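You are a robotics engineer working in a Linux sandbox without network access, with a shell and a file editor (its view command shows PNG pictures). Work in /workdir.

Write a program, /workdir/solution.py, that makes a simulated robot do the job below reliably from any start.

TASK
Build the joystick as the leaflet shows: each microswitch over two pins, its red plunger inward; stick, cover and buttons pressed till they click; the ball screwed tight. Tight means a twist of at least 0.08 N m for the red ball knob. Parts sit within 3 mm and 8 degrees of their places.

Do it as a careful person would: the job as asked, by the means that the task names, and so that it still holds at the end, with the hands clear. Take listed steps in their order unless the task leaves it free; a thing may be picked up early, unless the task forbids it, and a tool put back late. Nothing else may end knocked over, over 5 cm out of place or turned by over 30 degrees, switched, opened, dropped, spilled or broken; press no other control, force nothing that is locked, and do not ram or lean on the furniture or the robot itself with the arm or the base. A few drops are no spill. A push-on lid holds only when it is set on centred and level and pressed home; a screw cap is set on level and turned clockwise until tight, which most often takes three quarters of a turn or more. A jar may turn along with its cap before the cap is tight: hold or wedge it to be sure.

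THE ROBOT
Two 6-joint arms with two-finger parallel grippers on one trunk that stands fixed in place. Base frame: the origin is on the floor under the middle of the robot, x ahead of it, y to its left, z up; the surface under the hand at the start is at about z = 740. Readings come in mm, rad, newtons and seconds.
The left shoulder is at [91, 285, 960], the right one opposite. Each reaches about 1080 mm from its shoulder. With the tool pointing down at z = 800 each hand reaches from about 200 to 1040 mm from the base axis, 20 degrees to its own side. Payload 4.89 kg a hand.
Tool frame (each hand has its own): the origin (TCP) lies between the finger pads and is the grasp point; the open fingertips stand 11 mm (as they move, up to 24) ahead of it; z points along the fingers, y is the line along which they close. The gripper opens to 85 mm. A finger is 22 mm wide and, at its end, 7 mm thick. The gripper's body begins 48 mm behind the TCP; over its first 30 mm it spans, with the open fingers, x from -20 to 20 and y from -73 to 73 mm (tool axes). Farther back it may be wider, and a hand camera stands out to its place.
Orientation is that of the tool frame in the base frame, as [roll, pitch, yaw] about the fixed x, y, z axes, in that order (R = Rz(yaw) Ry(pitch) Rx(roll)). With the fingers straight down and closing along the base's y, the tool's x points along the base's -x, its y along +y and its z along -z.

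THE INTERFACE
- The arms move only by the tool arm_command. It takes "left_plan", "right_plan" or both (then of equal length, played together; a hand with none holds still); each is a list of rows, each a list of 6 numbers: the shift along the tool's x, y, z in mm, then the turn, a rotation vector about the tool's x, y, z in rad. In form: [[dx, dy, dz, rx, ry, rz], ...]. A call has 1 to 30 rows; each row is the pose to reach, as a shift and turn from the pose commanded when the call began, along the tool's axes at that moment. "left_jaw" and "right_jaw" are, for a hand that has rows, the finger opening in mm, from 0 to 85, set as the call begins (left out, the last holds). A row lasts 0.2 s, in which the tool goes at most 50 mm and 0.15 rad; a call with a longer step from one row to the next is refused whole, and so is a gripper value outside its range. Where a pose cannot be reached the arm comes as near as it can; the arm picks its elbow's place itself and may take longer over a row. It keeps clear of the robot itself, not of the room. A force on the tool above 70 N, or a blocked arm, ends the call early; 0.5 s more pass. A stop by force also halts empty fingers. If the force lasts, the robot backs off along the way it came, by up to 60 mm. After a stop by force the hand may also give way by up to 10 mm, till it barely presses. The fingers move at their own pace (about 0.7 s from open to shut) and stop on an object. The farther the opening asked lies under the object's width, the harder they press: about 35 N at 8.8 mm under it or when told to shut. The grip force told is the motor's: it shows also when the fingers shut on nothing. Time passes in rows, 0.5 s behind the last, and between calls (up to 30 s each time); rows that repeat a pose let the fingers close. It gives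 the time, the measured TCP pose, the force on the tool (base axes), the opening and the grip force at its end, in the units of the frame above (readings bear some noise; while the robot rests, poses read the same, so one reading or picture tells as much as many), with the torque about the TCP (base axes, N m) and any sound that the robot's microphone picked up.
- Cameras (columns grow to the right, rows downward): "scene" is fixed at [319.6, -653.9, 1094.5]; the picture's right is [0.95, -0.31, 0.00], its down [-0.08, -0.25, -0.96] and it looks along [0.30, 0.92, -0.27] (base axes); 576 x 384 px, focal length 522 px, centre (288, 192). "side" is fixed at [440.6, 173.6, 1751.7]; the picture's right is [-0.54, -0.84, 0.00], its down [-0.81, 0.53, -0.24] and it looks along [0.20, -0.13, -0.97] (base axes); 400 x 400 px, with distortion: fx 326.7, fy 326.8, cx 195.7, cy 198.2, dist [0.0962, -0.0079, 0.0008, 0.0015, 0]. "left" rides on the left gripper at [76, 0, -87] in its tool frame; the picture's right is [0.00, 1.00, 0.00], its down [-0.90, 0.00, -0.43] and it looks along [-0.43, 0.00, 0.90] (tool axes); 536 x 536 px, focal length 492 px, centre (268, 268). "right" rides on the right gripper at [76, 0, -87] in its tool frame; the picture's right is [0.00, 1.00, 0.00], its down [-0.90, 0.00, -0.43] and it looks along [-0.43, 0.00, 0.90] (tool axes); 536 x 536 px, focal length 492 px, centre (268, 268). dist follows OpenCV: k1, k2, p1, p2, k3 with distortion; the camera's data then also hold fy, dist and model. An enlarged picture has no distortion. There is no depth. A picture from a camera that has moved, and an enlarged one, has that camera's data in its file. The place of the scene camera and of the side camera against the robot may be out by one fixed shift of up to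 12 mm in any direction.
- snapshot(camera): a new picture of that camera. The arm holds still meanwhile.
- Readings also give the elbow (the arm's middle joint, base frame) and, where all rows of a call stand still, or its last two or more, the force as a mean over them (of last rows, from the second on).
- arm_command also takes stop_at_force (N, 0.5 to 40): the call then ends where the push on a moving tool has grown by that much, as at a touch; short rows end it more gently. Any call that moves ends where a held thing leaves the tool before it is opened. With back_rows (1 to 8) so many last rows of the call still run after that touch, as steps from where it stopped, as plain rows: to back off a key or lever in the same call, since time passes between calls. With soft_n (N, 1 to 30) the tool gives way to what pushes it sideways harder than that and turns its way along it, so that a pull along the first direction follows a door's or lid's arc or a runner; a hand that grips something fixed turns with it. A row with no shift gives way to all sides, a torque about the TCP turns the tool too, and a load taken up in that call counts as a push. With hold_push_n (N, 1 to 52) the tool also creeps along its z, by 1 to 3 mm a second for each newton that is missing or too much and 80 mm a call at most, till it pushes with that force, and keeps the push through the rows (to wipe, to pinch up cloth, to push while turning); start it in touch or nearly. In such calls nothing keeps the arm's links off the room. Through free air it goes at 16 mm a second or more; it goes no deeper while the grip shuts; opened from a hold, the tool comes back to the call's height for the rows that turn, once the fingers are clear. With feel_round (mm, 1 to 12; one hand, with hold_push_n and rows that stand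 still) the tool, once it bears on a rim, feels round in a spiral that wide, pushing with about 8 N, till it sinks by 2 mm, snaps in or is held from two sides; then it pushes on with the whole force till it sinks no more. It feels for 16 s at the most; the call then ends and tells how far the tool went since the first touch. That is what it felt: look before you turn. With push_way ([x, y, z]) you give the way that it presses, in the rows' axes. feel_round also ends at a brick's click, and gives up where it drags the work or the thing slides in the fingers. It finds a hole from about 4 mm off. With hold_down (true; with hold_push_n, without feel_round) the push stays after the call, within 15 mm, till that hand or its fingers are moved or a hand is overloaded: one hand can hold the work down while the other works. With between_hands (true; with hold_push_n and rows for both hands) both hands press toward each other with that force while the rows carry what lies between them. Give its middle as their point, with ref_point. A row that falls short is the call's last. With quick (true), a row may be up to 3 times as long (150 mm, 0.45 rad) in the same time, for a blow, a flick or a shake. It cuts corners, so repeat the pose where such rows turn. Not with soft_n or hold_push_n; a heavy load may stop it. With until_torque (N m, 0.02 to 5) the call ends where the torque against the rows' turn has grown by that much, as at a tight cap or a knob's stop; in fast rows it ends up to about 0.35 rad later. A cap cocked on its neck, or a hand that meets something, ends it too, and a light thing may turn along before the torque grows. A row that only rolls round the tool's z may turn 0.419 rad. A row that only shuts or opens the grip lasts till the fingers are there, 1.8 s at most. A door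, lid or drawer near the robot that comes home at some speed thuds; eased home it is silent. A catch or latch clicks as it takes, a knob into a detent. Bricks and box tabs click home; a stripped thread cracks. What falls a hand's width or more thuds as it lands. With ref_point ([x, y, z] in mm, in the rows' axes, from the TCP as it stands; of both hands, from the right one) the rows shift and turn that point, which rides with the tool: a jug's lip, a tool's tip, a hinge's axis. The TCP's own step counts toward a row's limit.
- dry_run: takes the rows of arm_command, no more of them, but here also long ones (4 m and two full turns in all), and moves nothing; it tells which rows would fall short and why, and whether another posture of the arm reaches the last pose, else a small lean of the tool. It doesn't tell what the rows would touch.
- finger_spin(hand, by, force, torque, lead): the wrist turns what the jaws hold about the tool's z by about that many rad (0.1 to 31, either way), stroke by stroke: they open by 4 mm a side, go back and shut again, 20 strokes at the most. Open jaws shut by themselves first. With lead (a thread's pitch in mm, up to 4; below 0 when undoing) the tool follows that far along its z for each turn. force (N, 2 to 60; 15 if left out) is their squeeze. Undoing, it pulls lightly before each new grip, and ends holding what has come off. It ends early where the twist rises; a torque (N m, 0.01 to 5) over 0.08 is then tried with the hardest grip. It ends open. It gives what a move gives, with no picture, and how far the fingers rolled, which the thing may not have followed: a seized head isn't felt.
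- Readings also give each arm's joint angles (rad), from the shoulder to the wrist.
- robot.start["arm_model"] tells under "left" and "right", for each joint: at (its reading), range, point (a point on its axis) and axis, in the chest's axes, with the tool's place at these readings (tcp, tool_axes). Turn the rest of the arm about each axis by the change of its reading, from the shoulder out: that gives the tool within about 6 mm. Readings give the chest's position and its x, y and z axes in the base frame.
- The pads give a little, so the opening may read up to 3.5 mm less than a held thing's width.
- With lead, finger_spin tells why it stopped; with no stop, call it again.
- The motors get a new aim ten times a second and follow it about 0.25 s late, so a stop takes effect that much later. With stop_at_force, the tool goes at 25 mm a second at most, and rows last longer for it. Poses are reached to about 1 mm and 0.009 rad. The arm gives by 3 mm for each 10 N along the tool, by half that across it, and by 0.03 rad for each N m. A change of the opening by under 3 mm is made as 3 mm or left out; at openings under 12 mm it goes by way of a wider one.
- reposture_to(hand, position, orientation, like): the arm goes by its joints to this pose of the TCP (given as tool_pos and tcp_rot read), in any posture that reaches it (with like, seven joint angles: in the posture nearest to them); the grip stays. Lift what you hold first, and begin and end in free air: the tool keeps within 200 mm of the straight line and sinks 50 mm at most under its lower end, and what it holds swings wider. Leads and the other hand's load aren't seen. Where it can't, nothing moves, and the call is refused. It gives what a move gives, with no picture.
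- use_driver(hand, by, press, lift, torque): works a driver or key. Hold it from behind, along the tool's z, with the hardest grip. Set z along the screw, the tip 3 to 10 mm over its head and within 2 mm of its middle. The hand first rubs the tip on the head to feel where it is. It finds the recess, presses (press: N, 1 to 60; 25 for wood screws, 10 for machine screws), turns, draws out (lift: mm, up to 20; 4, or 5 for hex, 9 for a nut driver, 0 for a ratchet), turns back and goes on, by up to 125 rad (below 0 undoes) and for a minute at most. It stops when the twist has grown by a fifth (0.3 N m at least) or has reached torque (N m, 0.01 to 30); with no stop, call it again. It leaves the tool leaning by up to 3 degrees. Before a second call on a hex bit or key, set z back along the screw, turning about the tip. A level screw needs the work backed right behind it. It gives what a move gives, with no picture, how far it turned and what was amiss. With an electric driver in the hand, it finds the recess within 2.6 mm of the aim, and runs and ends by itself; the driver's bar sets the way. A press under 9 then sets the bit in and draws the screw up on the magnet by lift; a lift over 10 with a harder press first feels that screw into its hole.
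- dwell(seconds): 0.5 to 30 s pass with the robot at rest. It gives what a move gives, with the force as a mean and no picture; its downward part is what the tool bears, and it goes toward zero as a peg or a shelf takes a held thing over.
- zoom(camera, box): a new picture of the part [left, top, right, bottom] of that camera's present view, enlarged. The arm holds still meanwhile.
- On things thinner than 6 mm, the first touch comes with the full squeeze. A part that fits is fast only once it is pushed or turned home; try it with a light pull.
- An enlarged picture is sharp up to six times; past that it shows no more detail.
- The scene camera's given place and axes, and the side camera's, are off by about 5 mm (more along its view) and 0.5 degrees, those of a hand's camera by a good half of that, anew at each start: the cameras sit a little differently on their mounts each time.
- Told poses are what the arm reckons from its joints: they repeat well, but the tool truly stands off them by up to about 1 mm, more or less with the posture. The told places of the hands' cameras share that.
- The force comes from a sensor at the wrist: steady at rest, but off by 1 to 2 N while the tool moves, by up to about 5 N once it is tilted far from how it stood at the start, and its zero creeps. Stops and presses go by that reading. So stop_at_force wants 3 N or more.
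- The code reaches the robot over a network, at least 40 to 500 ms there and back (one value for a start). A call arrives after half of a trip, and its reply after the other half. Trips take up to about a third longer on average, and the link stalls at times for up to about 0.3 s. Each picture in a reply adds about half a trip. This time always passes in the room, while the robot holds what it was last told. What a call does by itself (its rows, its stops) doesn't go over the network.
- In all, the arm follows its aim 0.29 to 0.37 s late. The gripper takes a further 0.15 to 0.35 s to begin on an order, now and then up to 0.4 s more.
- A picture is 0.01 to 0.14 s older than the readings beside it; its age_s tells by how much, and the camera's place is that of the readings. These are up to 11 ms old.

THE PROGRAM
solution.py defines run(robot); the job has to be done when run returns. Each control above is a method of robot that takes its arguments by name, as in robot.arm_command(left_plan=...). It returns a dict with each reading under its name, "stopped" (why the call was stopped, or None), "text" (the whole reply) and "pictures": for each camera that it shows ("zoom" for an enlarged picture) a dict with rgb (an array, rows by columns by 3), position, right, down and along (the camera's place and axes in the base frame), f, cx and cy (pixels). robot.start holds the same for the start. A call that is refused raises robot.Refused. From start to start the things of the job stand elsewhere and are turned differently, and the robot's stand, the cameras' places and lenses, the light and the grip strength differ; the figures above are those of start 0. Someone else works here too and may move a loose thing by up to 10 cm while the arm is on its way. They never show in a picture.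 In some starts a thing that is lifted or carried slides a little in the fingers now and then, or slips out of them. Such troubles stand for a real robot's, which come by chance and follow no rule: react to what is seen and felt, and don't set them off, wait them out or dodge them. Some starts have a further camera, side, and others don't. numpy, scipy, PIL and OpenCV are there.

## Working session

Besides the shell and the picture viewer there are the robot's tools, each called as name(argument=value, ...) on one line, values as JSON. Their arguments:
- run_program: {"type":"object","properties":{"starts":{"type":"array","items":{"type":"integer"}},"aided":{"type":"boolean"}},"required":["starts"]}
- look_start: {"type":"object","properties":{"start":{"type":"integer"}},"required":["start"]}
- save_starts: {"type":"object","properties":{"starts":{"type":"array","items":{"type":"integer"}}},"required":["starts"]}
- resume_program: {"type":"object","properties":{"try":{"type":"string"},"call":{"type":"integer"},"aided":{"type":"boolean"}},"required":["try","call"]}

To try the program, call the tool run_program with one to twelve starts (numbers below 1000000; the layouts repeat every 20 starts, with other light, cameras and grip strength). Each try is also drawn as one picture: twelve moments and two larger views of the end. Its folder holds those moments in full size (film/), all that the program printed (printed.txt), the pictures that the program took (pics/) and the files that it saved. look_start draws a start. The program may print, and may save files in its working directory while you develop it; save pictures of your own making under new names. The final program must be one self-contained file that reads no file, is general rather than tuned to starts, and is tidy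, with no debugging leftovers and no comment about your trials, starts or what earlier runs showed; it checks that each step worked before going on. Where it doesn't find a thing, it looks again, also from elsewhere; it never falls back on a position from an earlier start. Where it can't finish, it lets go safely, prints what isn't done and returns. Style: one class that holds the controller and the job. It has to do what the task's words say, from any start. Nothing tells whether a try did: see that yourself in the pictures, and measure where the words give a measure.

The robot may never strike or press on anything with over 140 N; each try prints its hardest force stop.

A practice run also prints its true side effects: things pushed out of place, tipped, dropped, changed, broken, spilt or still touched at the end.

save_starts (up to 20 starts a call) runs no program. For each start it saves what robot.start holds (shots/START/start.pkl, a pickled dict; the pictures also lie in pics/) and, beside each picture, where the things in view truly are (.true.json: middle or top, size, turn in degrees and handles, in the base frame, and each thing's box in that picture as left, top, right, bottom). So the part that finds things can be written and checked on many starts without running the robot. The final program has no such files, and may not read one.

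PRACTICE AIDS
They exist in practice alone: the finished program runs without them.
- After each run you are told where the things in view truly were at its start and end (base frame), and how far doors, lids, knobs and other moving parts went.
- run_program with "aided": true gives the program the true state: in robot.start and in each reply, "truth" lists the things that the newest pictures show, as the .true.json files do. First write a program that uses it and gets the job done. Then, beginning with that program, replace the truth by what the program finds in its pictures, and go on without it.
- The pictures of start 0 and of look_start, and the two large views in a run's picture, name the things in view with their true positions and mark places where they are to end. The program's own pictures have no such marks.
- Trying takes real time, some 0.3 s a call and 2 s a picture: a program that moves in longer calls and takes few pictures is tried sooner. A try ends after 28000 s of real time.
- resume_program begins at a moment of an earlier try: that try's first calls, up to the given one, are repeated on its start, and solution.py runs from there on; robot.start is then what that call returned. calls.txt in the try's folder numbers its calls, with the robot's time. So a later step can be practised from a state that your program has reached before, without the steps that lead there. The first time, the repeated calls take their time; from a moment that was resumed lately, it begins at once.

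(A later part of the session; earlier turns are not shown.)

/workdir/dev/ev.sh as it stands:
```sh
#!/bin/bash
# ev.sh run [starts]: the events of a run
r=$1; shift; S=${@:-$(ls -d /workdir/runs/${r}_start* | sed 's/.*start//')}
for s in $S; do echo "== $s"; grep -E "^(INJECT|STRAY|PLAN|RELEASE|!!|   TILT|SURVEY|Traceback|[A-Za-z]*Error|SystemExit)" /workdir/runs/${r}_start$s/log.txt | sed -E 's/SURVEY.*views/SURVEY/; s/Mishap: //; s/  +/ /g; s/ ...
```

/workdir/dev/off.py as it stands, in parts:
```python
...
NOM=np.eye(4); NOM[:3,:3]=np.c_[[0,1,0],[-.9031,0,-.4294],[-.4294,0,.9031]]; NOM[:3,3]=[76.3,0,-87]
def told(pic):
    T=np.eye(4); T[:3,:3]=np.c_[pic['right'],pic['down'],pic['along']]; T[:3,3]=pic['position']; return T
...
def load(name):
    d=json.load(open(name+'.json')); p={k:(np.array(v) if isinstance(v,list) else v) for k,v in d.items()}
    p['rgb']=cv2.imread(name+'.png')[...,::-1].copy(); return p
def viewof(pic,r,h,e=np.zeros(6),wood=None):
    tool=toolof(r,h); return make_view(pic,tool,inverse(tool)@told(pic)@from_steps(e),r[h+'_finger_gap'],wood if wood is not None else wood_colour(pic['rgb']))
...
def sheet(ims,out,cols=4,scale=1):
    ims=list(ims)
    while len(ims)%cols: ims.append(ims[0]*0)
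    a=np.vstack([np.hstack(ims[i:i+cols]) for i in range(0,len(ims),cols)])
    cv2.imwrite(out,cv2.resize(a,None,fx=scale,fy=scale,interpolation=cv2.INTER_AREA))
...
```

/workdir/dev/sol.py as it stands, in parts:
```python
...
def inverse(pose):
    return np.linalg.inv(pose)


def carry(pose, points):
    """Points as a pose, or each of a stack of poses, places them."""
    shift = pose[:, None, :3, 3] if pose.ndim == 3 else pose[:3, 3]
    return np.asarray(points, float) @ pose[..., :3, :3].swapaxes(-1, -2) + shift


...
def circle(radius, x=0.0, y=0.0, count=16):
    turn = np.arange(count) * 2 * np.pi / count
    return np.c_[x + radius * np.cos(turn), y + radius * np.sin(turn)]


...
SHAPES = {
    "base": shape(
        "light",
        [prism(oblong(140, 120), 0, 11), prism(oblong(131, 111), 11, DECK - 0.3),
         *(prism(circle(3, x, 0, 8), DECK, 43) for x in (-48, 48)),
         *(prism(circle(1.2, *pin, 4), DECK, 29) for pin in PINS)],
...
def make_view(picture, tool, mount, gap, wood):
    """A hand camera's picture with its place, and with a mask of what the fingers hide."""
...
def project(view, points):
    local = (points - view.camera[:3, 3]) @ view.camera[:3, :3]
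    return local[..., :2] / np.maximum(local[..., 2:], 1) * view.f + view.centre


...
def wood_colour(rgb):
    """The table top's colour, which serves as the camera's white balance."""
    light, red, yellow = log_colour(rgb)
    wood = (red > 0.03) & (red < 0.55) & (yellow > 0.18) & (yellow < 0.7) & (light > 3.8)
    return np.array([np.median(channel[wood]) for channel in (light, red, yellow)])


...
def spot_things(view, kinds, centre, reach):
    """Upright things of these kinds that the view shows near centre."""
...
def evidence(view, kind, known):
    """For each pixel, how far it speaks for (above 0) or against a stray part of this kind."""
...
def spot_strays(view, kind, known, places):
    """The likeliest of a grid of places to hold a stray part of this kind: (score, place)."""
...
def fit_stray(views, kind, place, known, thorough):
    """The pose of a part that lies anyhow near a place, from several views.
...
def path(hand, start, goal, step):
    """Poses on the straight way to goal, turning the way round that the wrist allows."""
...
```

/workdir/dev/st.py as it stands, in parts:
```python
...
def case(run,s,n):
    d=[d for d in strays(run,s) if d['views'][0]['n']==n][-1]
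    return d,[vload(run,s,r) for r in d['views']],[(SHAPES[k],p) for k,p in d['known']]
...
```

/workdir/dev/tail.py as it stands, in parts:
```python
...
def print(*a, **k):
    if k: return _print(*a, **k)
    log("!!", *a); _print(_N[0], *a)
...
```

run_program(starts=[6,8,14,15,16,18,21,22], aided=true)

```text
start 6: the program ran to its end; ended at 975 s after 416 calls; force stops 0; side effects: none; picture: runs/015_start6/film.png
truly, at the start (base frame, mm): joystick base middle [640.0, -6.0, 761.0], turned 89.0 degrees; microswitch middle [505.0, -143.0, 745.0], turned 95.0 degrees; microswitch middle [565.0, -311.0, 745.0], turned -39.0 degrees; microswitch middle [475.0, -57.0, 745.0], turned 54.0 degrees; microswitch middle [500.0, 29.0, 745.0], turned 24.0 degrees; yellow gate plate middle [746.0, 2.0, 744.0], turned -91.0 degrees; white dust washer middle [721.0, -256.0, 746.0], turned -77.0 degrees; steel stick middle [591.0, -227.0, 778.0], turned -4.0 degrees; joystick cover middle [578.0, 175.0, 764.0], turned 174.0 degrees; red fire button middle [801.0, 136.0, 755.0], turned -30.0 degrees; red fire button middle [876.0, 155.0, 755.0], turned 52.0 degrees; red ball knob middle [519.0, -255.0, 758.0], turned 177.0 degrees; black memory pack middle [625.0, -395.0, 753.0], turned -4.0 degrees; pink stick holder middle [663.0, -164.0, 747.0], turned -90.0 degrees; joystick leaflet middle [912.0, -149.0, 873.0], turned -84.0 degrees; brass thumb nut middle [662.0, 563.0, 746.0], turned 90.0 degrees
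truly, at the end (base frame, mm): joystick base middle [640.0, -7.0, 761.0], turned 89.0 degrees; microswitch middle [652.0, 13.0, 766.0], turned -179.0 degrees; microswitch middle [632.0, -26.0, 766.0], turned -3.0 degrees; microswitch middle [662.0, -17.0, 766.0], turned 91.0 degrees; microswitch middle [622.0, 3.0, 766.0], turned -91.0 degrees; yellow gate plate middle [642.0, -7.0, 775.0], turned 89.0 degrees; white dust washer middle [642.0, -7.0, 806.0], turned -139.0 degrees; steel stick middle [642.0, -7.0, 791.0], turned 85.0 degrees; joystick cover middle [642.0, -7.0, 776.0], turned 89.0 degrees; red fire button middle [603.0, -54.0, 785.0], turned -45.0 degrees; red fire button middle [604.0, 42.0, 785.0], turned 21.0 degrees; red ball knob middle [642.0, -7.0, 837.0], turned -156.0 degrees; pink stick holder middle [663.0, -164.0, 747.0], turned -90.0 degrees; brass thumb nut middle [600.0, 563.0, 746.0], turned 90.0 degrees; joystick leaflet middle [912.0, -149.0, 873.0], turned -84.0 degrees; brass thumb nut middle [662.0, 563.0, 746.0], turned 90.0 degrees
truly, parts that move: white mailer left inner wall turns from 90 (shut) to 0 (open) degrees: 0 at the start, 0 to 0 on the way, 0 at the end; white mailer left wall top turns from 90 (shut) to 0 (open) degrees: 0 at the start, 0 to 0 on the way, 0 at the end; white mailer left outer wall turns from 90 (shut) to 0 (open) degrees: -0 at the start, -0 to -0 on the way, -0 at the end; white mailer left front ear turns from 90 (shut) to 0 (open) degrees: -0 at the start, -0 to -0 on the way, -0 at the end
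107 Mishap: the stick slipped out.
181 Mishap: the plate slipped out.
348 Mishap: the washer slipped out.
416 built 11 calls 416 t 975.0 wall 1005

start 8: the program ran to its end; ended at 1794 s after 625 calls; force stops 0; side effects: none; picture: runs/015_start8/film.png
truly, at the start (base frame, mm): joystick base middle [615.0, 70.0, 761.0], turned -86.0 degrees; microswitch middle [488.0, -128.0, 745.0], turned 65.0 degrees; microswitch middle [422.0, -123.0, 745.0], turned 80.0 degrees; microswitch middle [443.0, -55.0, 745.0], turned 82.0 degrees; microswitch middle [747.0, -72.0, 745.0], turned -27.0 degrees; yellow gate plate middle [692.0, 220.0, 744.0], turned -149.0 degrees; white dust washer middle [592.0, -154.0, 746.0], turned 74.0 degrees; steel stick middle [740.0, -25.0, 778.0], turned -68.0 degrees; joystick cover middle [501.0, 273.0, 764.0], turned 158.0 degrees; red fire button middle [491.0, 151.0, 755.0], turned 106.0 degrees; red fire button middle [682.0, 355.0, 755.0], turned 22.0 degrees; red ball knob middle [729.0, 55.0, 758.0], turned 13.0 degrees; black memory pack middle [575.0, -295.0, 753.0], turned -4.0 degrees; pink stick holder middle [613.0, -64.0, 747.0], turned -90.0 degrees; white mailer left inner wall middle [545.0, -391.0, 741.0], turned to 0.0 degrees (shut 90.0, open 0.0); white mailer left wall top middle [545.0, -420.0, 741.0], turned to 0.0 degrees (shut 90.0, open 0.0)
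truly, at the end (base frame, mm): joystick base middle [615.0, 70.0, 761.0], turned -86.0 degrees; microswitch middle [593.0, 79.0, 766.0], turned -87.0 degrees; microswitch middle [634.0, 62.0, 766.0], turned 94.0 degrees; microswitch middle [622.0, 91.0, 766.0], turned -175.0 degrees; microswitch middle [605.0, 50.0, 766.0], turned 2.0 degrees; yellow gate plate middle [613.0, 70.0, 775.0], turned 94.0 degrees; white dust washer middle [613.0, 70.0, 806.0], turned 93.0 degrees; steel stick middle [613.0, 70.0, 791.0], turned 90.0 degrees; joystick cover middle [613.0, 70.0, 776.0], turned -86.0 degrees; red fire button middle [648.0, 120.0, 785.0], turned 171.0 degrees; red fire button middle [654.0, 25.0, 785.0], turned -5.0 degrees; red ball knob middle [613.0, 70.0, 837.0], turned 104.0 degrees; pink stick holder middle [613.0, -64.0, 747.0], turned -90.0 degrees; white mailer left front ear middle [463.0, -455.0, 741.0], turned to -0.0 degrees (shut 90.0, open 0.0); white mailer front wall middle [462.0, -570.0, 741.0], turned to 0.0 degrees (shut 90.0, open 0.0); white mailer left outer wall middle [545.0, -450.0, 741.0], turned to -0.0 degrees (shut 90.0, open 0.0)
truly, parts that move: white mailer left inner wall turns from 90 (shut) to 0 (open) degrees: 0 at the start, 0 to 0 on the way, 0 at the end; white mailer left wall top turns from 90 (shut) to 0 (open) degrees: 0 at the start, 0 to 0 on the way, 0 at the end; white mailer left front ear turns from 90 (shut) to 0 (open) degrees: -0 at the start, -0 to -0 on the way, -0 at the end; white mailer front wall turns from 90 (shut) to 0 (open) degrees: 0 at the start, 0 to 0 on the way, 0 at the end; white mailer left outer wall turns from 90 (shut) to 0 (open) degrees: -0 at the start, -0 to -0 on the way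, -0 at the end; white mailer left lid wing turns from 90 (shut) to 0 (open) degrees: 0 at the start, 0 to 0 on the way, 0 at the end; white mailer left back ear turns from 90 (shut) to 0 (open) degrees: 0 at the start, 0 to 0 on the way, 0 at the end
50 Mishap: the switch slipped out.
144 Mishap: no switch is to be seen.
185 Mishap: the stick slipped out.
214 Mishap: the stick slipped out.
288 Mishap: the plate slipped out.
382 Mishap: the button slipped out.
417 Mishap: the button slipped out.
531 Mishap: the ball slipped out.
625 built 11 calls 625 t 1794.1 wall 1886

start 14: the program ran to its end; ended at 1708 s after 423 calls; force stops 0; side effects: none; picture: runs/015_start14/film.png
truly, at the start (base frame, mm): joystick base middle [583.0, -86.0, 761.0], turned -88.0 degrees; microswitch middle [700.0, -378.0, 745.0], turned 117.0 degrees; microswitch middle [441.0, -51.0, 745.0], turned 170.0 degrees; microswitch middle [705.0, -275.0, 745.0], turned 70.0 degrees; microswitch middle [589.0, -324.0, 745.0], turned 139.0 degrees; yellow gate plate middle [508.0, -231.0, 744.0], turned 43.0 degrees; white dust washer middle [425.0, -116.0, 746.0], turned 54.0 degrees; steel stick middle [685.0, -113.0, 778.0], turned -65.0 degrees; joystick cover middle [559.0, 108.0, 764.0], turned -119.0 degrees; red fire button middle [762.0, -85.0, 755.0], turned -91.0 degrees; red fire button middle [739.0, 24.0, 755.0], turned 9.0 degrees; red ball knob middle [766.0, -219.0, 758.0], turned -144.0 degrees; black memory pack middle [575.0, -445.0, 753.0], turned -4.0 degrees; pink stick holder middle [613.0, -214.0, 747.0], turned -90.0 degrees; white mailer left inner wall middle [545.0, -541.0, 741.0], turned to 0.0 degrees (shut 90.0, open 0.0);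 white mailer left outer wall middle [545.0, -600.0, 741.0], turned to -0.0 degrees (shut 90.0, open 0.0)
truly, at the end (base frame, mm): joystick base middle [583.0, -86.0, 761.0], turned -88.0 degrees; microswitch middle [597.0, -178.0, 745.0], turned -153.0 degrees; microswitch middle [591.0, -66.0, 766.0], turned -176.0 degrees; microswitch middle [573.0, -106.0, 766.0], turned 0.0 degrees; microswitch middle [562.0, -77.0, 766.0], turned -88.0 degrees; yellow gate plate middle [508.0, -231.0, 744.0], turned 43.0 degrees; white dust washer middle [425.0, -116.0, 746.0], turned 54.0 degrees; steel stick middle [685.0, -113.0, 778.0], turned -65.0 degrees; joystick cover middle [559.0, 108.0, 764.0], turned -119.0 degrees; red fire button middle [762.0, -85.0, 755.0], turned -91.0 degrees; red fire button middle [739.0, 24.0, 755.0], turned 9.0 degrees; red ball knob middle [766.0, -219.0, 758.0], turned -144.0 degrees; joystick leaflet middle [921.0, -71.0, 873.0], turned -86.0 degrees; pink stick holder middle [613.0, -214.0, 747.0], turned -90.0 degrees; brass thumb nut middle [550.0, 513.0, 746.0], turned 90.0 degrees; brass thumb nut middle [612.0, 513.0, 746.0], turned 90.0 degrees
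truly, parts that move: white mailer left inner wall turns from 90 (shut) to 0 (open) degrees: 0 at the start, 0 to 0 on the way, 0 at the end; white mailer left outer wall turns from 90 (shut) to 0 (open) degrees: -0 at the start, -0 to -0 on the way, -0 at the end; white mailer left back ear turns from 90 (shut) to 0 (open) degrees: 0 at the start, 0 to 0 on the way, 0 at the end; white mailer left lid wing turns from 90 (shut) to 0 (open) degrees: 0 at the start, 0 to 0 on the way, 0 at the end
95 Mishap: the switch slipped out.
150 Mishap: no switch is to be seen.
204 Mishap: no switch is to be seen.
259 Mishap: no switch is to be seen.
314 Mishap: no switch is to be seen.
367 Mishap: no switch is to be seen.
422 Mishap: no switch is to be seen.
423 Not built in: switch, stick, plate, cover, button, button, washer, ball
423 built 3 calls 423 t 1708.1 wall 1895

start 15: the program ran to its end; ended at 1340 s after 440 calls; force stops 0; side effects: none; picture: runs/015_start15/film.png
truly, at the start (base frame, mm): joystick base middle [650.0, -46.0, 761.0], turned -89.0 degrees; microswitch middle [653.0, -301.0, 745.0], turned 178.0 degrees; microswitch middle [555.0, -161.0, 745.0], turned -57.0 degrees; microswitch middle [490.0, 83.0, 745.0], turned -98.0 degrees; microswitch middle [544.0, 36.0, 745.0], turned 111.0 degrees; yellow gate plate middle [776.0, -32.0, 744.0], turned -90.0 degrees; white dust washer middle [530.0, -301.0, 746.0], turned -10.0 degrees; steel stick middle [717.0, 67.0, 778.0], turned -46.0 degrees; joystick cover middle [573.0, 236.0, 764.0], turned 99.0 degrees; red fire button middle [566.0, 92.0, 755.0], turned 128.0 degrees; red fire button middle [657.0, 77.0, 755.0], turned 128.0 degrees; red ball knob middle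 [771.0, -147.0, 758.0], turned -35.0 degrees; black memory pack middle [625.0, -395.0, 753.0], turned -4.0 degrees; pink stick holder middle [663.0, -164.0, 747.0], turned -90.0 degrees; white mailer left inner wall middle [595.0, -491.0, 741.0], turned to 0.0 degrees (shut 90.0, open 0.0); white mailer left wall top middle [595.0, -520.0, 741.0], turned to 0.0 degrees (shut 90.0, open 0.0)
truly, at the end (base frame, mm): joystick base middle [650.0, -46.0, 761.0], turned -89.0 degrees; microswitch middle [627.0, -37.0, 766.0], turned -89.0 degrees; microswitch middle [667.0, -55.0, 766.0], turned 91.0 degrees; microswitch middle [639.0, -66.0, 766.0], turned 2.0 degrees; microswitch middle [656.0, -26.0, 766.0], turned -179.0 degrees; yellow gate plate middle [647.0, -46.0, 775.0], turned -89.0 degrees; white dust washer middle [647.0, -46.0, 806.0], turned 6.0 degrees; steel stick middle [648.0, -46.0, 791.0], turned 177.0 degrees; joystick cover middle [648.0, -46.0, 776.0], turned -89.0 degrees; red fire button middle [685.0, 3.0, 785.0], turned 114.0 degrees; red fire button middle [687.0, -93.0, 785.0], turned 115.0 degrees; red ball knob middle [648.0, -46.0, 837.0], turned -38.0 degrees; pink stick holder middle [664.0, -164.0, 747.0], turned -90.0 degrees; joystick leaflet middle [938.0, 43.0, 873.0], turned -83.0 degrees; black memory pack middle [625.0, -395.0, 753.0], turned -4.0 degrees
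truly, parts that move: white mailer left inner wall turns from 90 (shut) to 0 (open) degrees: 0 at the start, 0 to 0 on the way, 0 at the end; white mailer left wall top turns from 90 (shut) to 0 (open) degrees: 0 at the start, 0 to 0 on the way, 0 at the end; white mailer left front ear turns from 90 (shut) to 0 (open) degrees: -0 at the start, -0 to -0 on the way, -0 at the end; white mailer left outer wall turns from 90 (shut) to 0 (open) degrees: -0 at the start, -0 to -0 on the way, -0 at the end; white mailer left lid wing turns from 90 (shut) to 0 (open) degrees: 0 at the start, 0 to 0 on the way, 0 at the end; white mailer left back ear turns from 90 (shut) to 0 (open) degrees: 0 at the start, 0 to 0 on the way, 0 at the end; white mailer lid turns from 90 (shut) to 0 (open) degrees: -0 at the start, -0 to -0 on the way, -0 at the end; white mailer tuck flap turns from 90 (shut) to 0 (open) degrees: -0 at the start, -0 to -0 on the way, -0 at the end
33 Mishap: the switch slipped out.
170 Mishap: the stick slipped out.
286 Mishap: the cover slipped out.
440 built 11 calls 440 t 1339.6 wall 1403

start 16: the program ran to its end; ended at 1104 s after 428 calls; force stops 0; side effects: none; picture: runs/015_start16/film.png
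truly, at the start (base frame, mm): joystick base middle [725.0, -1.0, 761.0], turned -177.0 degrees; microswitch middle [830.0, 95.0, 745.0], turned -171.0 degrees; microswitch middle [595.0, -297.0, 745.0], turned -15.0 degrees; microswitch middle [722.0, -192.0, 745.0], turned -43.0 degrees; microswitch middle [828.0, -264.0, 745.0], turned 5.0 degrees; yellow gate plate middle [554.0, 14.0, 744.0], turned -97.0 degrees; white dust washer middle [678.0, -257.0, 746.0], turned 18.0 degrees; steel stick middle [566.0, -99.0, 778.0], turned 169.0 degrees; joystick cover middle [595.0, 223.0, 764.0], turned -10.0 degrees; red fire button middle [826.0, 261.0, 755.0], turned 54.0 degrees; red fire button middle [719.0, 123.0, 755.0], turned 2.0 degrees; red ball knob middle [653.0, -151.0, 758.0], turned -112.0 degrees; black memory pack middle [675.0, -345.0, 753.0], turned -4.0 degrees; white mailer left inner wall middle [645.0, -441.0, 741.0], turned to 0.0 degrees (shut 90.0, open 0.0); white mailer left wall top middle [645.0, -470.0, 741.0], turned to 0.0 degrees (shut 90.0, open 0.0); white mailer left front ear middle [563.0, -505.0, 741.0], turned to -0.0 degrees (shut 90.0, open 0.0)
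truly, at the end (base frame, mm): joystick base middle [726.0, -2.0, 761.0], turned -177.0 degrees; microswitch middle [734.0, 21.0, 766.0], turned -177.0 degrees; microswitch middle [718.0, -20.0, 766.0], turned 2.0 degrees; microswitch middle [746.0, -8.0, 766.0], turned 94.0 degrees; microswitch middle [706.0, 8.0, 766.0], turned -89.0 degrees; yellow gate plate middle [726.0, 0.0, 775.0], turned -177.0 degrees; white dust washer middle [726.0, 0.0, 806.0], turned 78.0 degrees; steel stick middle [726.0, 0.0, 791.0], turned 179.0 degrees; joystick cover middle [726.0, 0.0, 776.0], turned -177.0 degrees; red fire button middle [776.0, -35.0, 785.0], turned 27.0 degrees; red fire button middle [680.0, -40.0, 785.0], turned -10.0 degrees; red ball knob middle [726.0, 0.0, 837.0], turned -112.0 degrees; pink stick holder middle [713.0, -116.0, 747.0], turned -87.0 degrees; joystick leaflet middle [993.0, 28.0, 873.0], turned -88.0 degrees; brass thumb nut middle [650.0, 613.0, 746.0], turned 90.0 degrees; brass thumb nut middle [712.0, 613.0, 746.0], turned 90.0 degrees
truly, parts that move: white mailer left inner wall turns from 90 (shut) to 0 (open) degrees: 0 at the start, 0 to 0 on the way, 0 at the end; white mailer left wall top turns from 90 (shut) to 0 (open) degrees: 0 at the start, 0 to 0 on the way, 0 at the end; white mailer left front ear turns from 90 (shut) to 0 (open) degrees: -0 at the start, -0 to -0 on the way, -0 at the end; white mailer left outer wall turns from 90 (shut) to 0 (open) degrees: -0 at the start, -0 to -0 on the way, -0 at the end; white mailer left back ear turns from 90 (shut) to 0 (open) degrees: 0 at the start, 0 to 0 on the way, 0 at the end; white mailer left lid wing turns from 90 (shut) to 0 (open) degrees: 0 at the start, 0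 to 0 on the way, 0 at the end; white mailer front wall turns from 90 (shut) to 0 (open) degrees: 0 at the start, 0 to 0 on the way, 0 at the end
118 Mishap: the stick slipped out.
167 Mishap: the plate is not where it was.
206 Mishap: the cover slipped out.
327 Mishap: the washer slipped out.
428 built 11 calls 428 t 1103.8 wall 1159

start 18: the program did not end by itself; ended at 198 s after 83 calls; force stops 0; side effects: none; picture: runs/015_start18/film.png
truly, at the start (base frame, mm): joystick base middle [531.0, 65.0, 761.0], turned -91.0 degrees; microswitch middle [519.0, -171.0, 745.0], turned -29.0 degrees; microswitch middle [497.0, -77.0, 745.0], turned 88.0 degrees; microswitch middle [408.0, -86.0, 745.0], turned -163.0 degrees; microswitch middle [387.0, 108.0, 745.0], turned -115.0 degrees; yellow gate plate middle [671.0, 24.0, 744.0], turned -102.0 degrees; white dust washer middle [583.0, -143.0, 746.0], turned 145.0 degrees; steel stick middle [423.0, -5.0, 778.0], turned -140.0 degrees; joystick cover middle [521.0, 357.0, 764.0], turned 9.0 degrees; red fire button middle [613.0, 201.0, 755.0], turned 150.0 degrees; red fire button middle [406.0, 299.0, 755.0], turned 177.0 degrees; red ball knob middle [549.0, 181.0, 758.0], turned 131.0 degrees; black memory pack middle [525.0, -295.0, 753.0], turned -4.0 degrees; white mailer left inner wall middle [495.0, -391.0, 741.0], turned to 0.0 degrees (shut 90.0, open 0.0); pink stick holder middle [563.0, -64.0, 747.0], turned -90.0 degrees; white mailer left wall top middle [495.0, -420.0, 741.0], turned to 0.0 degrees (shut 90.0, open 0.0)
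truly, at the end (base frame, mm): joystick base middle [531.0, 65.0, 761.0], turned -91.0 degrees; microswitch middle [544.0, -195.0, 745.0], turned -145.0 degrees; microswitch middle [497.0, -77.0, 745.0], turned 88.0 degrees; microswitch middle [540.0, 85.0, 766.0], turned 179.0 degrees; microswitch middle [387.0, 108.0, 745.0], turned -115.0 degrees; yellow gate plate middle [671.0, 24.0, 744.0], turned -102.0 degrees; white dust washer middle [583.0, -143.0, 746.0], turned 145.0 degrees; steel stick middle [423.0, -5.0, 778.0], turned -140.0 degrees; joystick cover middle [521.0, 357.0, 764.0], turned 9.0 degrees; red fire button middle [613.0, 201.0, 755.0], turned 150.0 degrees; red fire button middle [406.0, 299.0, 755.0], turned 177.0 degrees; red ball knob middle [549.0, 181.0, 758.0], turned 131.0 degrees; black memory pack middle [525.0, -295.0, 753.0], turned -4.0 degrees; white mailer left inner wall middle [495.0, -391.0, 741.0], turned to 0.0 degrees (shut 90.0, open 0.0); pink stick holder middle [563.0, -64.0, 747.0], turned -90.0 degrees; white mailer left wall top middle [495.0, -420.0, 741.0], turned to 0.0 degrees (shut 90.0, open 0.0)
truly, parts that move: white mailer left inner wall turns from 90 (shut) to 0 (open) degrees: 0 at the start, 0 to 0 on the way, 0 at the end; white mailer left wall top turns from 90 (shut) to 0 (open) degrees: 0 at the start, 0 to 0 on the way, 0 at the end; white mailer left front ear turns from 90 (shut) to 0 (open) degrees: -0 at the start, -0 to -0 on the way, -0 at the end; white mailer left outer wall turns from 90 (shut) to 0 (open) degrees: -0 at the start, -0 to -0 on the way, -0 at the end; white mailer front wall turns from 90 (shut) to 0 (open) degrees: 0 at the start, 0 to 0 on the way, 0 at the end;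 white mailer left lid wing turns from 90 (shut) to 0 (open) degrees: 0 at the start, 0 to 0 on the way, 0 at the end; white mailer left back ear turns from 90 (shut) to 0 (open) degrees: 0 at the start, 0 to 0 on the way, 0 at the end
42 Mishap: the switch is not where it was.
60 Mishap: the switch slipped out.

start 21: the program did not end by itself; ended at 167 s after 73 calls; force stops 0; side effects: none; picture: runs/015_start21/film.png
truly, at the start (base frame, mm): joystick base middle [543.0, -42.0, 761.0], turned -86.0 degrees; microswitch middle [628.0, -345.0, 745.0], turned -137.0 degrees; microswitch middle [512.0, -261.0, 745.0], turned 162.0 degrees; microswitch middle [416.0, -145.0, 745.0], turned -162.0 degrees; microswitch middle [362.0, -197.0, 745.0], turned 31.0 degrees; yellow gate plate middle [678.0, -236.0, 744.0], turned 78.0 degrees; white dust washer middle [656.0, 19.0, 746.0], turned 90.0 degrees; steel stick middle [493.0, -217.0, 778.0], turned 19.0 degrees; joystick cover middle [437.0, 140.0, 764.0], turned 93.0 degrees; red fire button middle [572.0, 163.0, 755.0], turned -68.0 degrees; red fire button middle [648.0, 131.0, 755.0], turned -163.0 degrees; red ball knob middle [388.0, -77.0, 758.0], turned -26.0 degrees; pink stick holder middle [563.0, -164.0, 747.0], turned -90.0 degrees; black memory pack middle [525.0, -395.0, 753.0], turned -4.0 degrees; joystick leaflet middle [855.0, -40.0, 873.0], turned -96.0 degrees; white mailer left inner wall middle [495.0, -491.0, 741.0], turned to 0.0 degrees (shut 90.0, open 0.0)
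truly, at the end (base frame, mm): joystick base middle [543.0, -41.0, 761.0], turned -86.0 degrees; microswitch middle [628.0, -345.0, 745.0], turned -137.0 degrees; microswitch middle [512.0, -261.0, 745.0], turned 162.0 degrees; microswitch middle [549.0, -21.0, 766.0], turned -176.0 degrees; microswitch middle [470.0, -110.0, 750.0], turned 5.0 degrees; yellow gate plate middle [678.0, -236.0, 744.0], turned 78.0 degrees; white dust washer middle [656.0, 19.0, 746.0], turned 90.0 degrees; steel stick middle [493.0, -217.0, 778.0], turned 19.0 degrees; joystick cover middle [437.0, 140.0, 764.0], turned 93.0 degrees; red fire button middle [572.0, 163.0, 755.0], turned -68.0 degrees; red fire button middle [648.0, 131.0, 755.0], turned -163.0 degrees; red ball knob middle [388.0, -77.0, 758.0], turned -26.0 degrees; pink stick holder middle [563.0, -164.0, 747.0], turned -90.0 degrees; brass thumb nut middle [500.0, 563.0, 746.0], turned 90.0 degrees; brass thumb nut middle [562.0, 563.0, 746.0], turned 90.0 degrees; joystick leaflet middle [855.0, -40.0, 873.0], turned -96.0 degrees
truly, parts that move: white mailer left inner wall turns from 90 (shut) to 0 (open) degrees: 0 at the start, 0 to 0 on the way, 0 at the end; white mailer left wall top turns from 90 (shut) to 0 (open) degrees: 0 at the start, 0 to 0 on the way, 0 at the end; white mailer left back ear turns from 90 (shut) to 0 (open) degrees: 0 at the start, 0 to 0 on the way, 0 at the end
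50 Mishap: the switch slipped out.

start 22: the program ran to its end; ended at 1036 s after 448 calls; force stops 0; side effects: none; picture: runs/015_start22/film.png
truly, at the start (base frame, mm): joystick base middle [538.0, 21.0, 761.0], turned -171.0 degrees; microswitch middle [562.0, -211.0, 745.0], turned 179.0 degrees; microswitch middle [403.0, -270.0, 745.0], turned -34.0 degrees; microswitch middle [699.0, -2.0, 745.0], turned 58.0 degrees; microswitch middle [636.0, -306.0, 745.0], turned 37.0 degrees; yellow gate plate middle [691.0, -175.0, 744.0], turned 86.0 degrees; white dust washer middle [584.0, 157.0, 746.0], turned 137.0 degrees; steel stick middle [480.0, -229.0, 778.0], turned -27.0 degrees; joystick cover middle [476.0, 179.0, 764.0], turned -89.0 degrees; red fire button middle [695.0, 172.0, 755.0], turned 16.0 degrees; red fire button middle [771.0, 239.0, 755.0], turned 33.0 degrees; red ball knob middle [660.0, -75.0, 758.0], turned -45.0 degrees; pink stick holder middle [613.0, -164.0, 747.0], turned -90.0 degrees; black memory pack middle [575.0, -395.0, 753.0], turned -4.0 degrees; brass thumb nut middle [612.0, 563.0, 746.0], turned 90.0 degrees; brass thumb nut middle [550.0, 563.0, 746.0], turned 90.0 degrees
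truly, at the end (base frame, mm): joystick base middle [538.0, 21.0, 761.0], turned -171.0 degrees; microswitch middle [544.0, 44.0, 766.0], turned -173.0 degrees; microswitch middle [559.0, 17.0, 766.0], turned 99.0 degrees; microswitch middle [517.0, 29.0, 766.0], turned -82.0 degrees; microswitch middle [532.0, 2.0, 766.0], turned 7.0 degrees; yellow gate plate middle [538.0, 22.0, 775.0], turned 9.0 degrees; white dust washer middle [538.0, 22.0, 806.0], turned -97.0 degrees; steel stick middle [538.0, 23.0, 791.0], turned 5.0 degrees; joystick cover middle [538.0, 23.0, 776.0], turned -171.0 degrees; red fire button middle [591.0, -8.0, 785.0], turned -48.0 degrees; red fire button middle [496.0, -22.0, 785.0], turned -4.0 degrees; red ball knob middle [538.0, 23.0, 837.0], turned -22.0 degrees; brass thumb nut middle [550.0, 563.0, 746.0], turned 90.0 degrees; pink stick holder middle [613.0, -167.0, 747.0], turned -92.0 degrees; brass thumb nut middle [612.0, 563.0, 746.0], turned 90.0 degrees; holding bar middle [640.0, 627.0, 758.0], turned -90.0 degrees
truly, parts that move: white mailer left inner wall turns from 90 (shut) to 0 (open) degrees: 0 at the start, 0 to 0 on the way, 0 at the end; white mailer left wall top turns from 90 (shut) to 0 (open) degrees: 0 at the start, 0 to 0 on the way, 0 at the end; white mailer left back ear turns from 90 (shut) to 0 (open) degrees: 0 at the start, 0 to 0 on the way, 0 at the end; white mailer left lid wing turns from 90 (shut) to 0 (open) degrees: 0 at the start, 0 to 0 on the way, 0 at the end; white mailer left outer wall turns from 90 (shut) to 0 (open) degrees: -0 at the start, -0 to -0 on the way, -0 at the end
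125 Mishap: the plate slipped out.
195 Mishap: the cover slipped out.
305 Mishap: the button slipped out.
380 Mishap: the washer slipped out.
448 built 11 calls 448 t 1035.6 wall 1111
```

```bash
cd /workdir; for s in 18 21; do ls runs/015_start$s | grep -v "^v" | tr '\n' ' '; tail -5 runs/015_start$s/printed.txt | cut -c1-300; tail -7 runs/015_start$s/log.txt | cut -c1-200; tail -2 runs/015_start$s/calls.txt | cut -c1-200; done; N=16 dev/ev.sh 015 14; free -m
```

```text
calls.txt film film.png log.txt pics printed.txt solution.py 42 Mishap: the switch is not where it was.
60 Mishap: the switch slipped out.
71 t170 r arm 11 {'left_jaw': 85.0, 'right_jaw': 85.0} pos [458.5, -330.6, 1023.3] y-0 tilt15 err [-0.6, 0.3, 0.4] F [-0.8, 1.5, -0.4] Tz 0.05 gap 84.8  
74 t179 r arm 9 {'left_jaw': 85.0, 'right_jaw': 85.0} pos [718.7, -330.9, 1022.4] y-0 tilt15 err [-0.4, -0.0, -0.5] F [-0.8, 1.4, -0.6] Tz 0.06 gap 84.8  
SURVEY base [529.67  64.99] -91 [('washer', [583.0, -143.0], 1.0), ('holder', [563.0, -64.0], 1.0), ('plate', [672.0, 24.0], 0.99), ('switch', [498.0, -74.0], 0.99), ('cover', [522.0, 357.0], 0.93), (
77 t188 l arm 10  pos [449.4, 479.6, 999.7] y-0 tilt0 err [-0.6, -0.4, -0.3] F [-0.4, -0.8, 0.0] Tz -0.03 gap 85.3  
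78 t191 r arm 14 {'right_jaw': 85.0} pos [534.1, -159.4, 890.4] y-76 tilt0 err [-0.1, -0.2, 0.4] F [0.6, -0.1, 0.1] Tz 0.02 gap 84.8  
80 t194 r arm 13 {'right_jaw': 85.0} pos [504.2, -205.4, 890.1] y10 tilt0 err [-0.4, -0.4, 0.1] F [0.2, 1.2, -1.1] Tz 0.0 gap 84.8  
82 t198 r arm 13 {'right_jaw': 85.0} pos [547.8, -237.8, 890.0] y96 tilt0 err [-0.4, -0.0, 0.0] F [-0.2, 0.5, -0.9] Tz -0.01 gap 84.8  
82 197.9 s arm_command
83 198.0 s zoom
calls.txt film film.png log.txt pics printed.txt solution.py 50 Mishap: the switch slipped out.
61 t138 r arm 11 {'left_jaw': 85.0, 'right_jaw': 85.0} pos [455.7, -333.4, 1028.6] y0 tilt15 err [0.5, 0.1, 0.5] F [-0.9, 0.1, -0.2] Tz 0.0 gap 85.2  
64 t147 r arm 9 {'left_jaw': 85.0, 'right_jaw': 85.0} pos [715.5, -333.3, 1027.9] y0 tilt15 err [0.3, 0.2, -0.2] F [-1.2, 0.4, -0.6] Tz 0.02 gap 85.2  
SURVEY base [540.84 -41.33] -86 [('washer', [657.0, 18.0], 1.0), ('plate', [679.0, -236.0], 1.0), ('ball', [388.0, -76.0], 1.0), ('holder', [564.0, -164.0], 1.0), ('switch', [510.0, -259.0], 0.99), ('
67 t156 l arm 10  pos [449.5, 480.3, 999.6] y-0 tilt0 err [-0.5, 0.3, -0.4] F [-0.2, 0.5, 0.0] Tz -0.01 gap 85.2  
68 t159 r arm 12 {'right_jaw': 85.0} pos [523.4, -25.5, 890.0] y-62 tilt0 err [-0.6, 0.2, 0.0] F [0.0, 0.0, 0.1] Tz -0.01 gap 85.2  
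70 t163 r arm 13 {'right_jaw': 85.0} pos [506.0, -77.1, 889.8] y24 tilt0 err [-0.1, 0.1, -0.2] F [-0.4, 0.4, -0.1] Tz 0.0 gap 85.2  
72 t166 r arm 13 {'right_jaw': 85.0} pos [555.9, -99.1, 889.9] y110 tilt0 err [-0.3, -0.4, -0.1] F [-0.3, 0.4, 0.2] Tz 0.0 gap 85.2  
72 166.5 s arm_command
73 166.6 s zoom
== 14
SURVEY 6 missing {}
 TILT microswitch [574.0, -105.0, 796.0] 4
INJECT slip switch 7 8
!! the switch slipped out.
SURVEY 10 missing {switch: 1}
STRAY 114 switch [601 -86 760] 47s -> [570.3 -88.9 777.8] lean 87 sup 0.28
STRAY 121 switch [366 222 745] 35s -> [345.9 214.6 744.3] lean 0 sup 0.16
STRAY 127 switch [366 58 745] 24s -> [344.4 77.1 793.4] lean 65 sup 0.42
STRAY 133 switch [366 144 745] 19s -> [343.7 189 748.8] lean 7 sup 0.20
STRAY 140 switch [ 366 -188 745] 22s -> [ 328.2 -155 758.1] lean 155 sup 0.15
STRAY 146 switch [ 858 -156 745] 15s -> [ 845.2 -154.6 781.1] lean 141 sup 0.09
!! no switch is to be seen.
SURVEY 10 missing {switch: 1}
STRAY 168 switch [368 224 745] 18s -> [343.2 216.8 744.7] lean 179 sup 0.19
STRAY 174 switch [368 76 745] 31s -> [347.6 99.5 786.4] lean 66 sup 0.40
STRAY 180 switch [368 160 745] 32s -> [343.4 194.8 750.1] lean 13 sup 0.17
               total        used        free      shared  buff/cache   available
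Mem:            3984         353        3227          13         633        3631
Swap:              0           0           0
```

```bash
cd /workdir; dmesg 2>/dev/null | tail -5; cat /sys/fs/cgroup/memory.events /sys/fs/cgroup/memory.peak /sys/fs/cgroup/memory.max 2>/dev/null; ls -la --time-style=full-iso runs/015_start{18,21}/log.txt; cd dev; OMP_NUM_THREADS=1 python3 - <<'E'
from st import *
import resource,tracemalloc
rss=lambda:resource.getrusage(0).ru_maxrss//1024
print('start',rss())
d,V,K=case('015',14,114); print('views',rss())
tracemalloc.start()
P=fit_stray(V,'switch',d['place'],K,False); print('quick',rss(),tracemalloc.get_traced_memory()); tracemalloc.reset_peak()
for v in V: spot_things(v,['switch'],d['place'],45)
print('spot',rss(),tracemalloc.get_traced_memory()); tracemalloc.reset_peak()
P=fit_stray(V,'switch',d['place'],K,True); print('thor',rss(),tracemalloc.get_traced_memory()); tracemalloc.reset_peak()
S=pickle.load(open('../shots/1/start.pkl','rb')); v=viewof(S['pictures']['right'],S,'right')
for k in SHAPES:
    spot_things(v,[k],(620,-200),312); print(k,rss(),tracemalloc.get_traced_memory()); tracemalloc.reset_peak()
E
```

```text
-rw-r--r-- 1 agent agent 9994 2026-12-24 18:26:11.385191062 +0000 runs/015_start18/log.txt
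-rw-r--r-- 1 agent agent 8563 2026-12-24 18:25:55.129191792 +0000 runs/015_start21/log.txt
start 91
views 112
quick 252 (134514027, 138534347)
spot 252 (134517509, 142510474)
thor 304 (134575432, 193417024)
base 490 (166489630, 381988125)
switch 490 (166490347, 214874170)
stick 490 (180281829, 214331640)
plate 490 (180282242, 209285123)
cover 640 (180282640, 543103053)
button 640 (180283102, 200764333)
washer 640 (180283436, 200694823)
ball 640 (180283898, 200695269)
holder 640 (180284313, 202843175)
pack 640 (180284888, 244885317)
```

```bash
cd /workdir; cat dev/t6.py | head -30; grep -n "STRAY 114" -B12 runs/015_start14/log.txt | cut -c1-120; ls runs/015_start14/ | grep -E "v(09|10|11)"; cd dev; python3 - <<'E'
from off import *
ims=[cv2.imread(f'../runs/015_start14/v{n:03d}.png') for n in (99,102,105,108)]
sheet([i for i in ims if i is not None],'/tmp/m.png',2,1)
E
```

```text
from t2 import *
out=[]
for i,d in enumerate(D):
    v=dview(d,d['wide']); K=known_of(i); k=d['kind']; c=np.array(d['truth']['centre'],float)
    if c[2]<735: continue
    u=project(v,c); vis=(abs(u-268)<258).all() and v.hidden[int(u[1]),int(u[0])]==0
    x,y=np.meshgrid(np.arange(300,d['base'][0,3]+270,2.),np.arange(-600,600,2.)); pl=np.stack([x,y,np.full_like(x,740)],-1)
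    on=(np.abs(carry(inverse(d['base']),pl)[...,:2])<[70,60]).all(-1); pl[on,2]+=48 if any(b[0]=='cover' for b in d['built']) else 21
    S=sorted(spot_strays(v,k,K,pl),key=lambda s:-s[0]); e=[np.linalg.norm((p-c)[:2]) for s,p in S]
    r=next((j for j,a in enumerate(e) if a<(35 if k in('stick','plate','cover') else 25)),None)
    out.append(f"{i}{k[:3]} "+('unseen' if not vis else f"MISS n{len(S)}" if r is None else f"r{r}/{len(S)} s{S[r][0]:.2f} e{e[r]:.0f}")+(f" f{[s for j,(s,p) in enumerate(S) if j!=r][0]:.2f}" if len(S)>(r is not None) else ''))
print(' | '.join(out))
    
ims=[]
for i in map(int,sys.argv[1:]):
    d=D[i]; v=dview(d,d['wide']); K=known_of(i); k=d['kind']; c=np.array(d['truth']['centre'],float)
    x,y=np.meshgrid(np.arange(300,d['base'][0,3]+270,2.),np.arange(-600,600,2.)); pl=np.stack([x,y,np.full_like(x,740)],-1)
    on=(np.abs(carry(inverse(d['base']),pl)[...,:2])<[70,60]).all(-1); pl[on,2]+=48 if any(b[0]=='cover' for b in d['built']) else 21
    e=evidence(v,k,K); im=(v.rgb[...,::-1]*.75).astype(np.uint8).copy(); im[...,1]=np.clip(im[...,1]+200*np.maximum(e,0),0,255)
    for s,p in spot_strays(v,k,K,pl): cv2.circle(im,tuple(project(v,p).astype(int).tolist()),int(4+s*12),(0,0,255),2)
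    cv2.drawMarker(im,tuple(project(v,c).astype(int).tolist()),(255,0,255),0,30,2); cv2.putText(im,f'{i}{k}',(6,34),0,1.2,(0,255,255),3); ims.append(im)
if ims: sheet(ims,'/tmp/m.png',4,.65)
119-!! Mishap: the switch slipped out.
120-96 t192 r arm 2  pos [601.5, -85.2, 870.2] y-88 tilt0 err [0.1, 0.3, 0.2] F [-0.7, 0.3, -0.2] Tz -0.01 gap 7.2  
121-97 t196 r arm 15 {'left_jaw': 85.0, 'right_jaw': 85.0} pos [571.0, -199.9, 1151.0] y-0 tilt15 err [-0.6, 0.2, 0.4] F
122-100 t209 r arm 7 {'left_jaw': 85.0, 'right_jaw': 85.0} pos [443.4, -130.1, 1032.8] y-0 tilt15 err [-0.5, -0.1, 0.1] 
123-103 t219 r arm 9 {'left_jaw': 85.0, 'right_jaw': 85.0} pos [713.3, -130.1, 1032.8] y-0 tilt15 err [-0.6, -0.1, 0.1] 
124-106 t232 r arm 11 {'left_jaw': 85.0, 'right_jaw': 85.0} pos [454.1, -329.3, 1032.6] y-0 tilt15 err [0.2, 0.7, -0.1] 
125-109 t241 r arm 9 {'left_jaw': 85.0, 'right_jaw': 85.0} pos [714.0, -329.6, 1033.2] y-0 tilt15 err [0.1, 0.4, 0.5] F 
126-SURVEY base [581.67 -85.46] -88 [('plate', [509.0, -231.0], 1.0), ('washer', [425.0, -117.0], 1.0), ('holder', [614.
127-112 t250 l arm 10  pos [450.4, 479.9, 999.8] y-0 tilt0 err [0.4, -0.1, -0.2] F [0.0, 0.1, 0.4] Tz -0.01 gap 85.1  
128-113 t253 r arm 13 {'right_jaw': 85.0} pos [585.0, -48.4, 890.1] y-66 tilt0 err [0.1, 0.5, 0.1] F [0.1, -0.1, 0.4] Tz
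129-115 t257 r arm 13 {'right_jaw': 85.0} pos [563.3, -98.7, 890.4] y20 tilt0 err [-0.0, 0.2, 0.4] F [-0.4, 0.4, 0.2] Tz
130-117 t261 r arm 13 {'right_jaw': 85.0} pos [612.0, -123.4, 890.1] y106 tilt0 err [0.3, 0.6, 0.1] F [-0.2, 0.0, 0.7] T
131:STRAY 114 switch [601. -86. 760.] 47s -> [570.3 -88.9 777.8] lean 87 sup 0.28
v098.png
v099.png
v101.png
v102.png
v104.png
v105.png
v107.png
v108.png
v110.png
v111.png
v114.png
v116.png
v118.png
```

View /tmp/m.png

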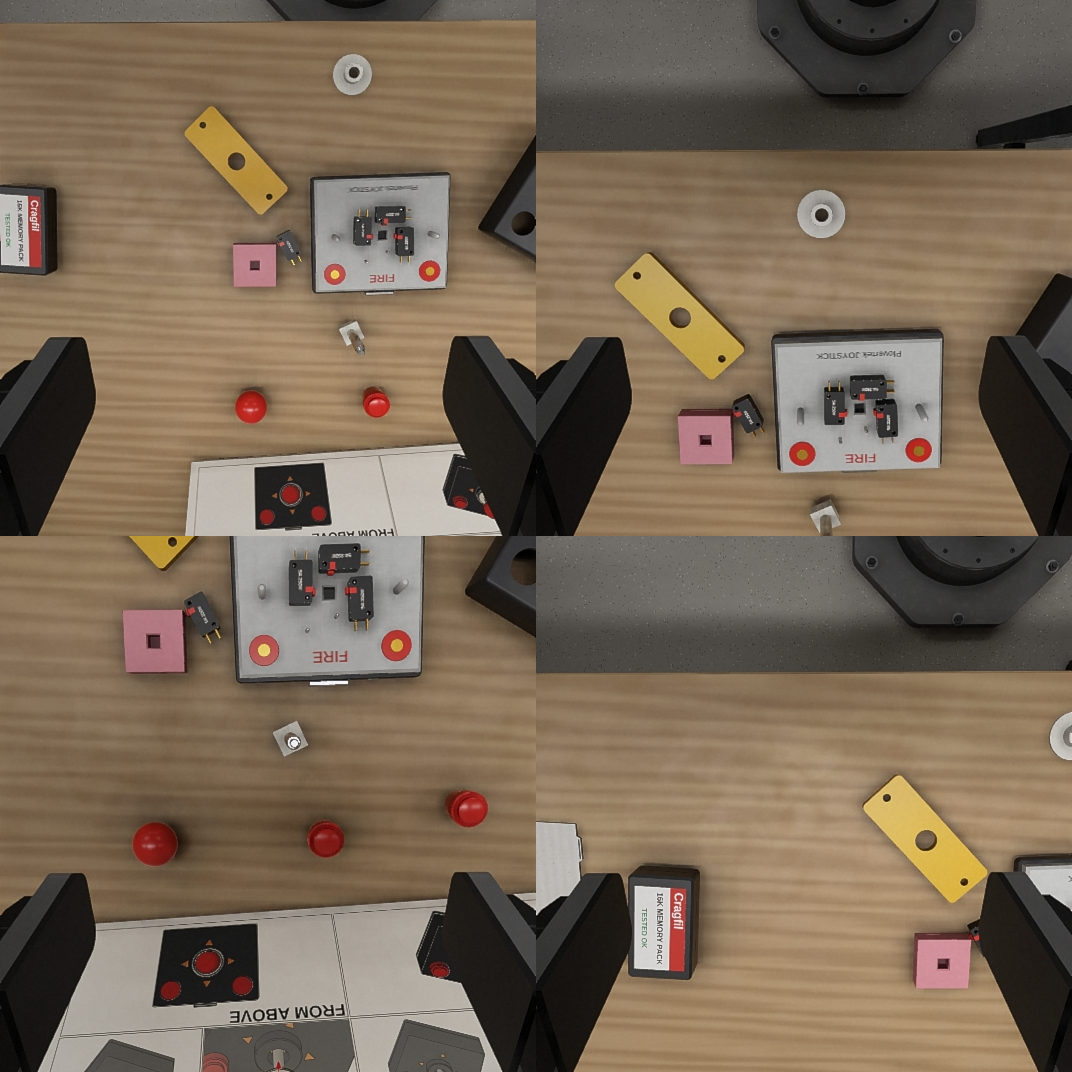

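```bash
cd /workdir; ls runs/015_start14/pics | sed -n '60,66p' | tr '\n' ' '; cat > dev/sv.py <<'E'
"""sv.py RUN START FIRST_STRAY_N KIND: replays the stray spots of the survey before a stray fit"""
from st import *
import re
def survey_views(run,s,n,count=10):
    D=f'/workdir/runs/{run}_start{s}/'; V=[]
    for f in sorted(glob.glob(D+'pics/*.json')):
        m=re.match(r'(\d+)_(left|right)\.json',os.path.basename(f))
        if m and 0<int(m[1])<n: V.append(f)
    out=[]
    for f in V[-count:]:
        pic=load(f[:-5]); cam=told(pic); tool=cam@inverse(NOM); out.append(make_view(pic,tool,NOM,85,wood_colour(pic['rgb'])))
    return out
if __name__=='__main__':
    run,s,n=sys.argv[1],sys.argv[2],int(sys.argv[3]); d,_,K=case(run,s,n); kind=d['kind']; V=survey_views(run,s,n); base=K[0][1]
    x,y=np.meshgrid(np.arange(280,base[0,3]+270,2.),np.arange(-600,600,2.)); pl=np.stack([x,y,np.full_like(x,740)],-1)
    on=(np.abs(carry(inverse(base),pl)[...,:2])<[70,60]).all(-1); pl[on,2]+=48 if any(m is SHAPES['cover'] for m,_ in K[:9] ) else 21
    ims=[]
    for i,v in enumerate(V):
        S=sorted(spot_strays(v,kind,K,pl),key=lambda s:-s[0]); print(i,[(round(float(a),2),*p[:2].astype(int).tolist()) for a,p in S[:6]],len(S))
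        e=evidence(v,kind,K); im=(v.rgb[...,::-1]*.75).astype(np.uint8).copy(); im[...,1]=np.clip(im[...,1]+200*np.maximum(e,0),0,255)
        for a,p in S: cv2.circle(im,tuple(project(v,p).astype(int).tolist()),int(4+a*22),(0,0,255),2)
        ims.append(im)
    sheet(ims,'/tmp/m.png',5,.55)
E
cd dev; OMP_NUM_THREADS=1 python3 sv.py 015 14 114
```

```text
096_zoom.png 105_right.json 105_right.png 107_right.json 107_right.png 111_zoom.json 111_zoom.png 0 [(0.29, 526, 20), (0.27, 506, -134), (0.23, 360, 18), (0.15, 440, -50), (0.15, 350, -118), (0.13, 526, -134)] 7
1 [(0.19, 610, -44), (0.13, 646, -98), (0.11, 644, -30)] 3
2 [(0.19, 786, 68), (0.18, 652, 20), (0.1, 574, -78)] 3
3 [(0.23, 834, -176), (0.19, 670, -116), (0.14, 706, -276)] 3
4 [(0.24, 718, -190), (0.24, 606, -116), (0.19, 652, -134), (0.17, 646, -68), (0.17, 616, -78)] 5
5 [(0.2, 642, -22), (0.19, 576, -82), (0.18, 768, 20)] 3
6 [(0.23, 732, -330), (0.16, 590, -322), (0.08, 636, -498)] 3
7 [] 0
8 [(0.25, 668, 104), (0.11, 452, 90)] 2
9 [(0.2, 680, -520), (0.19, 834, -440), (0.16, 850, -466), (0.15, 702, -376), (0.15, 668, -470)] 5
```

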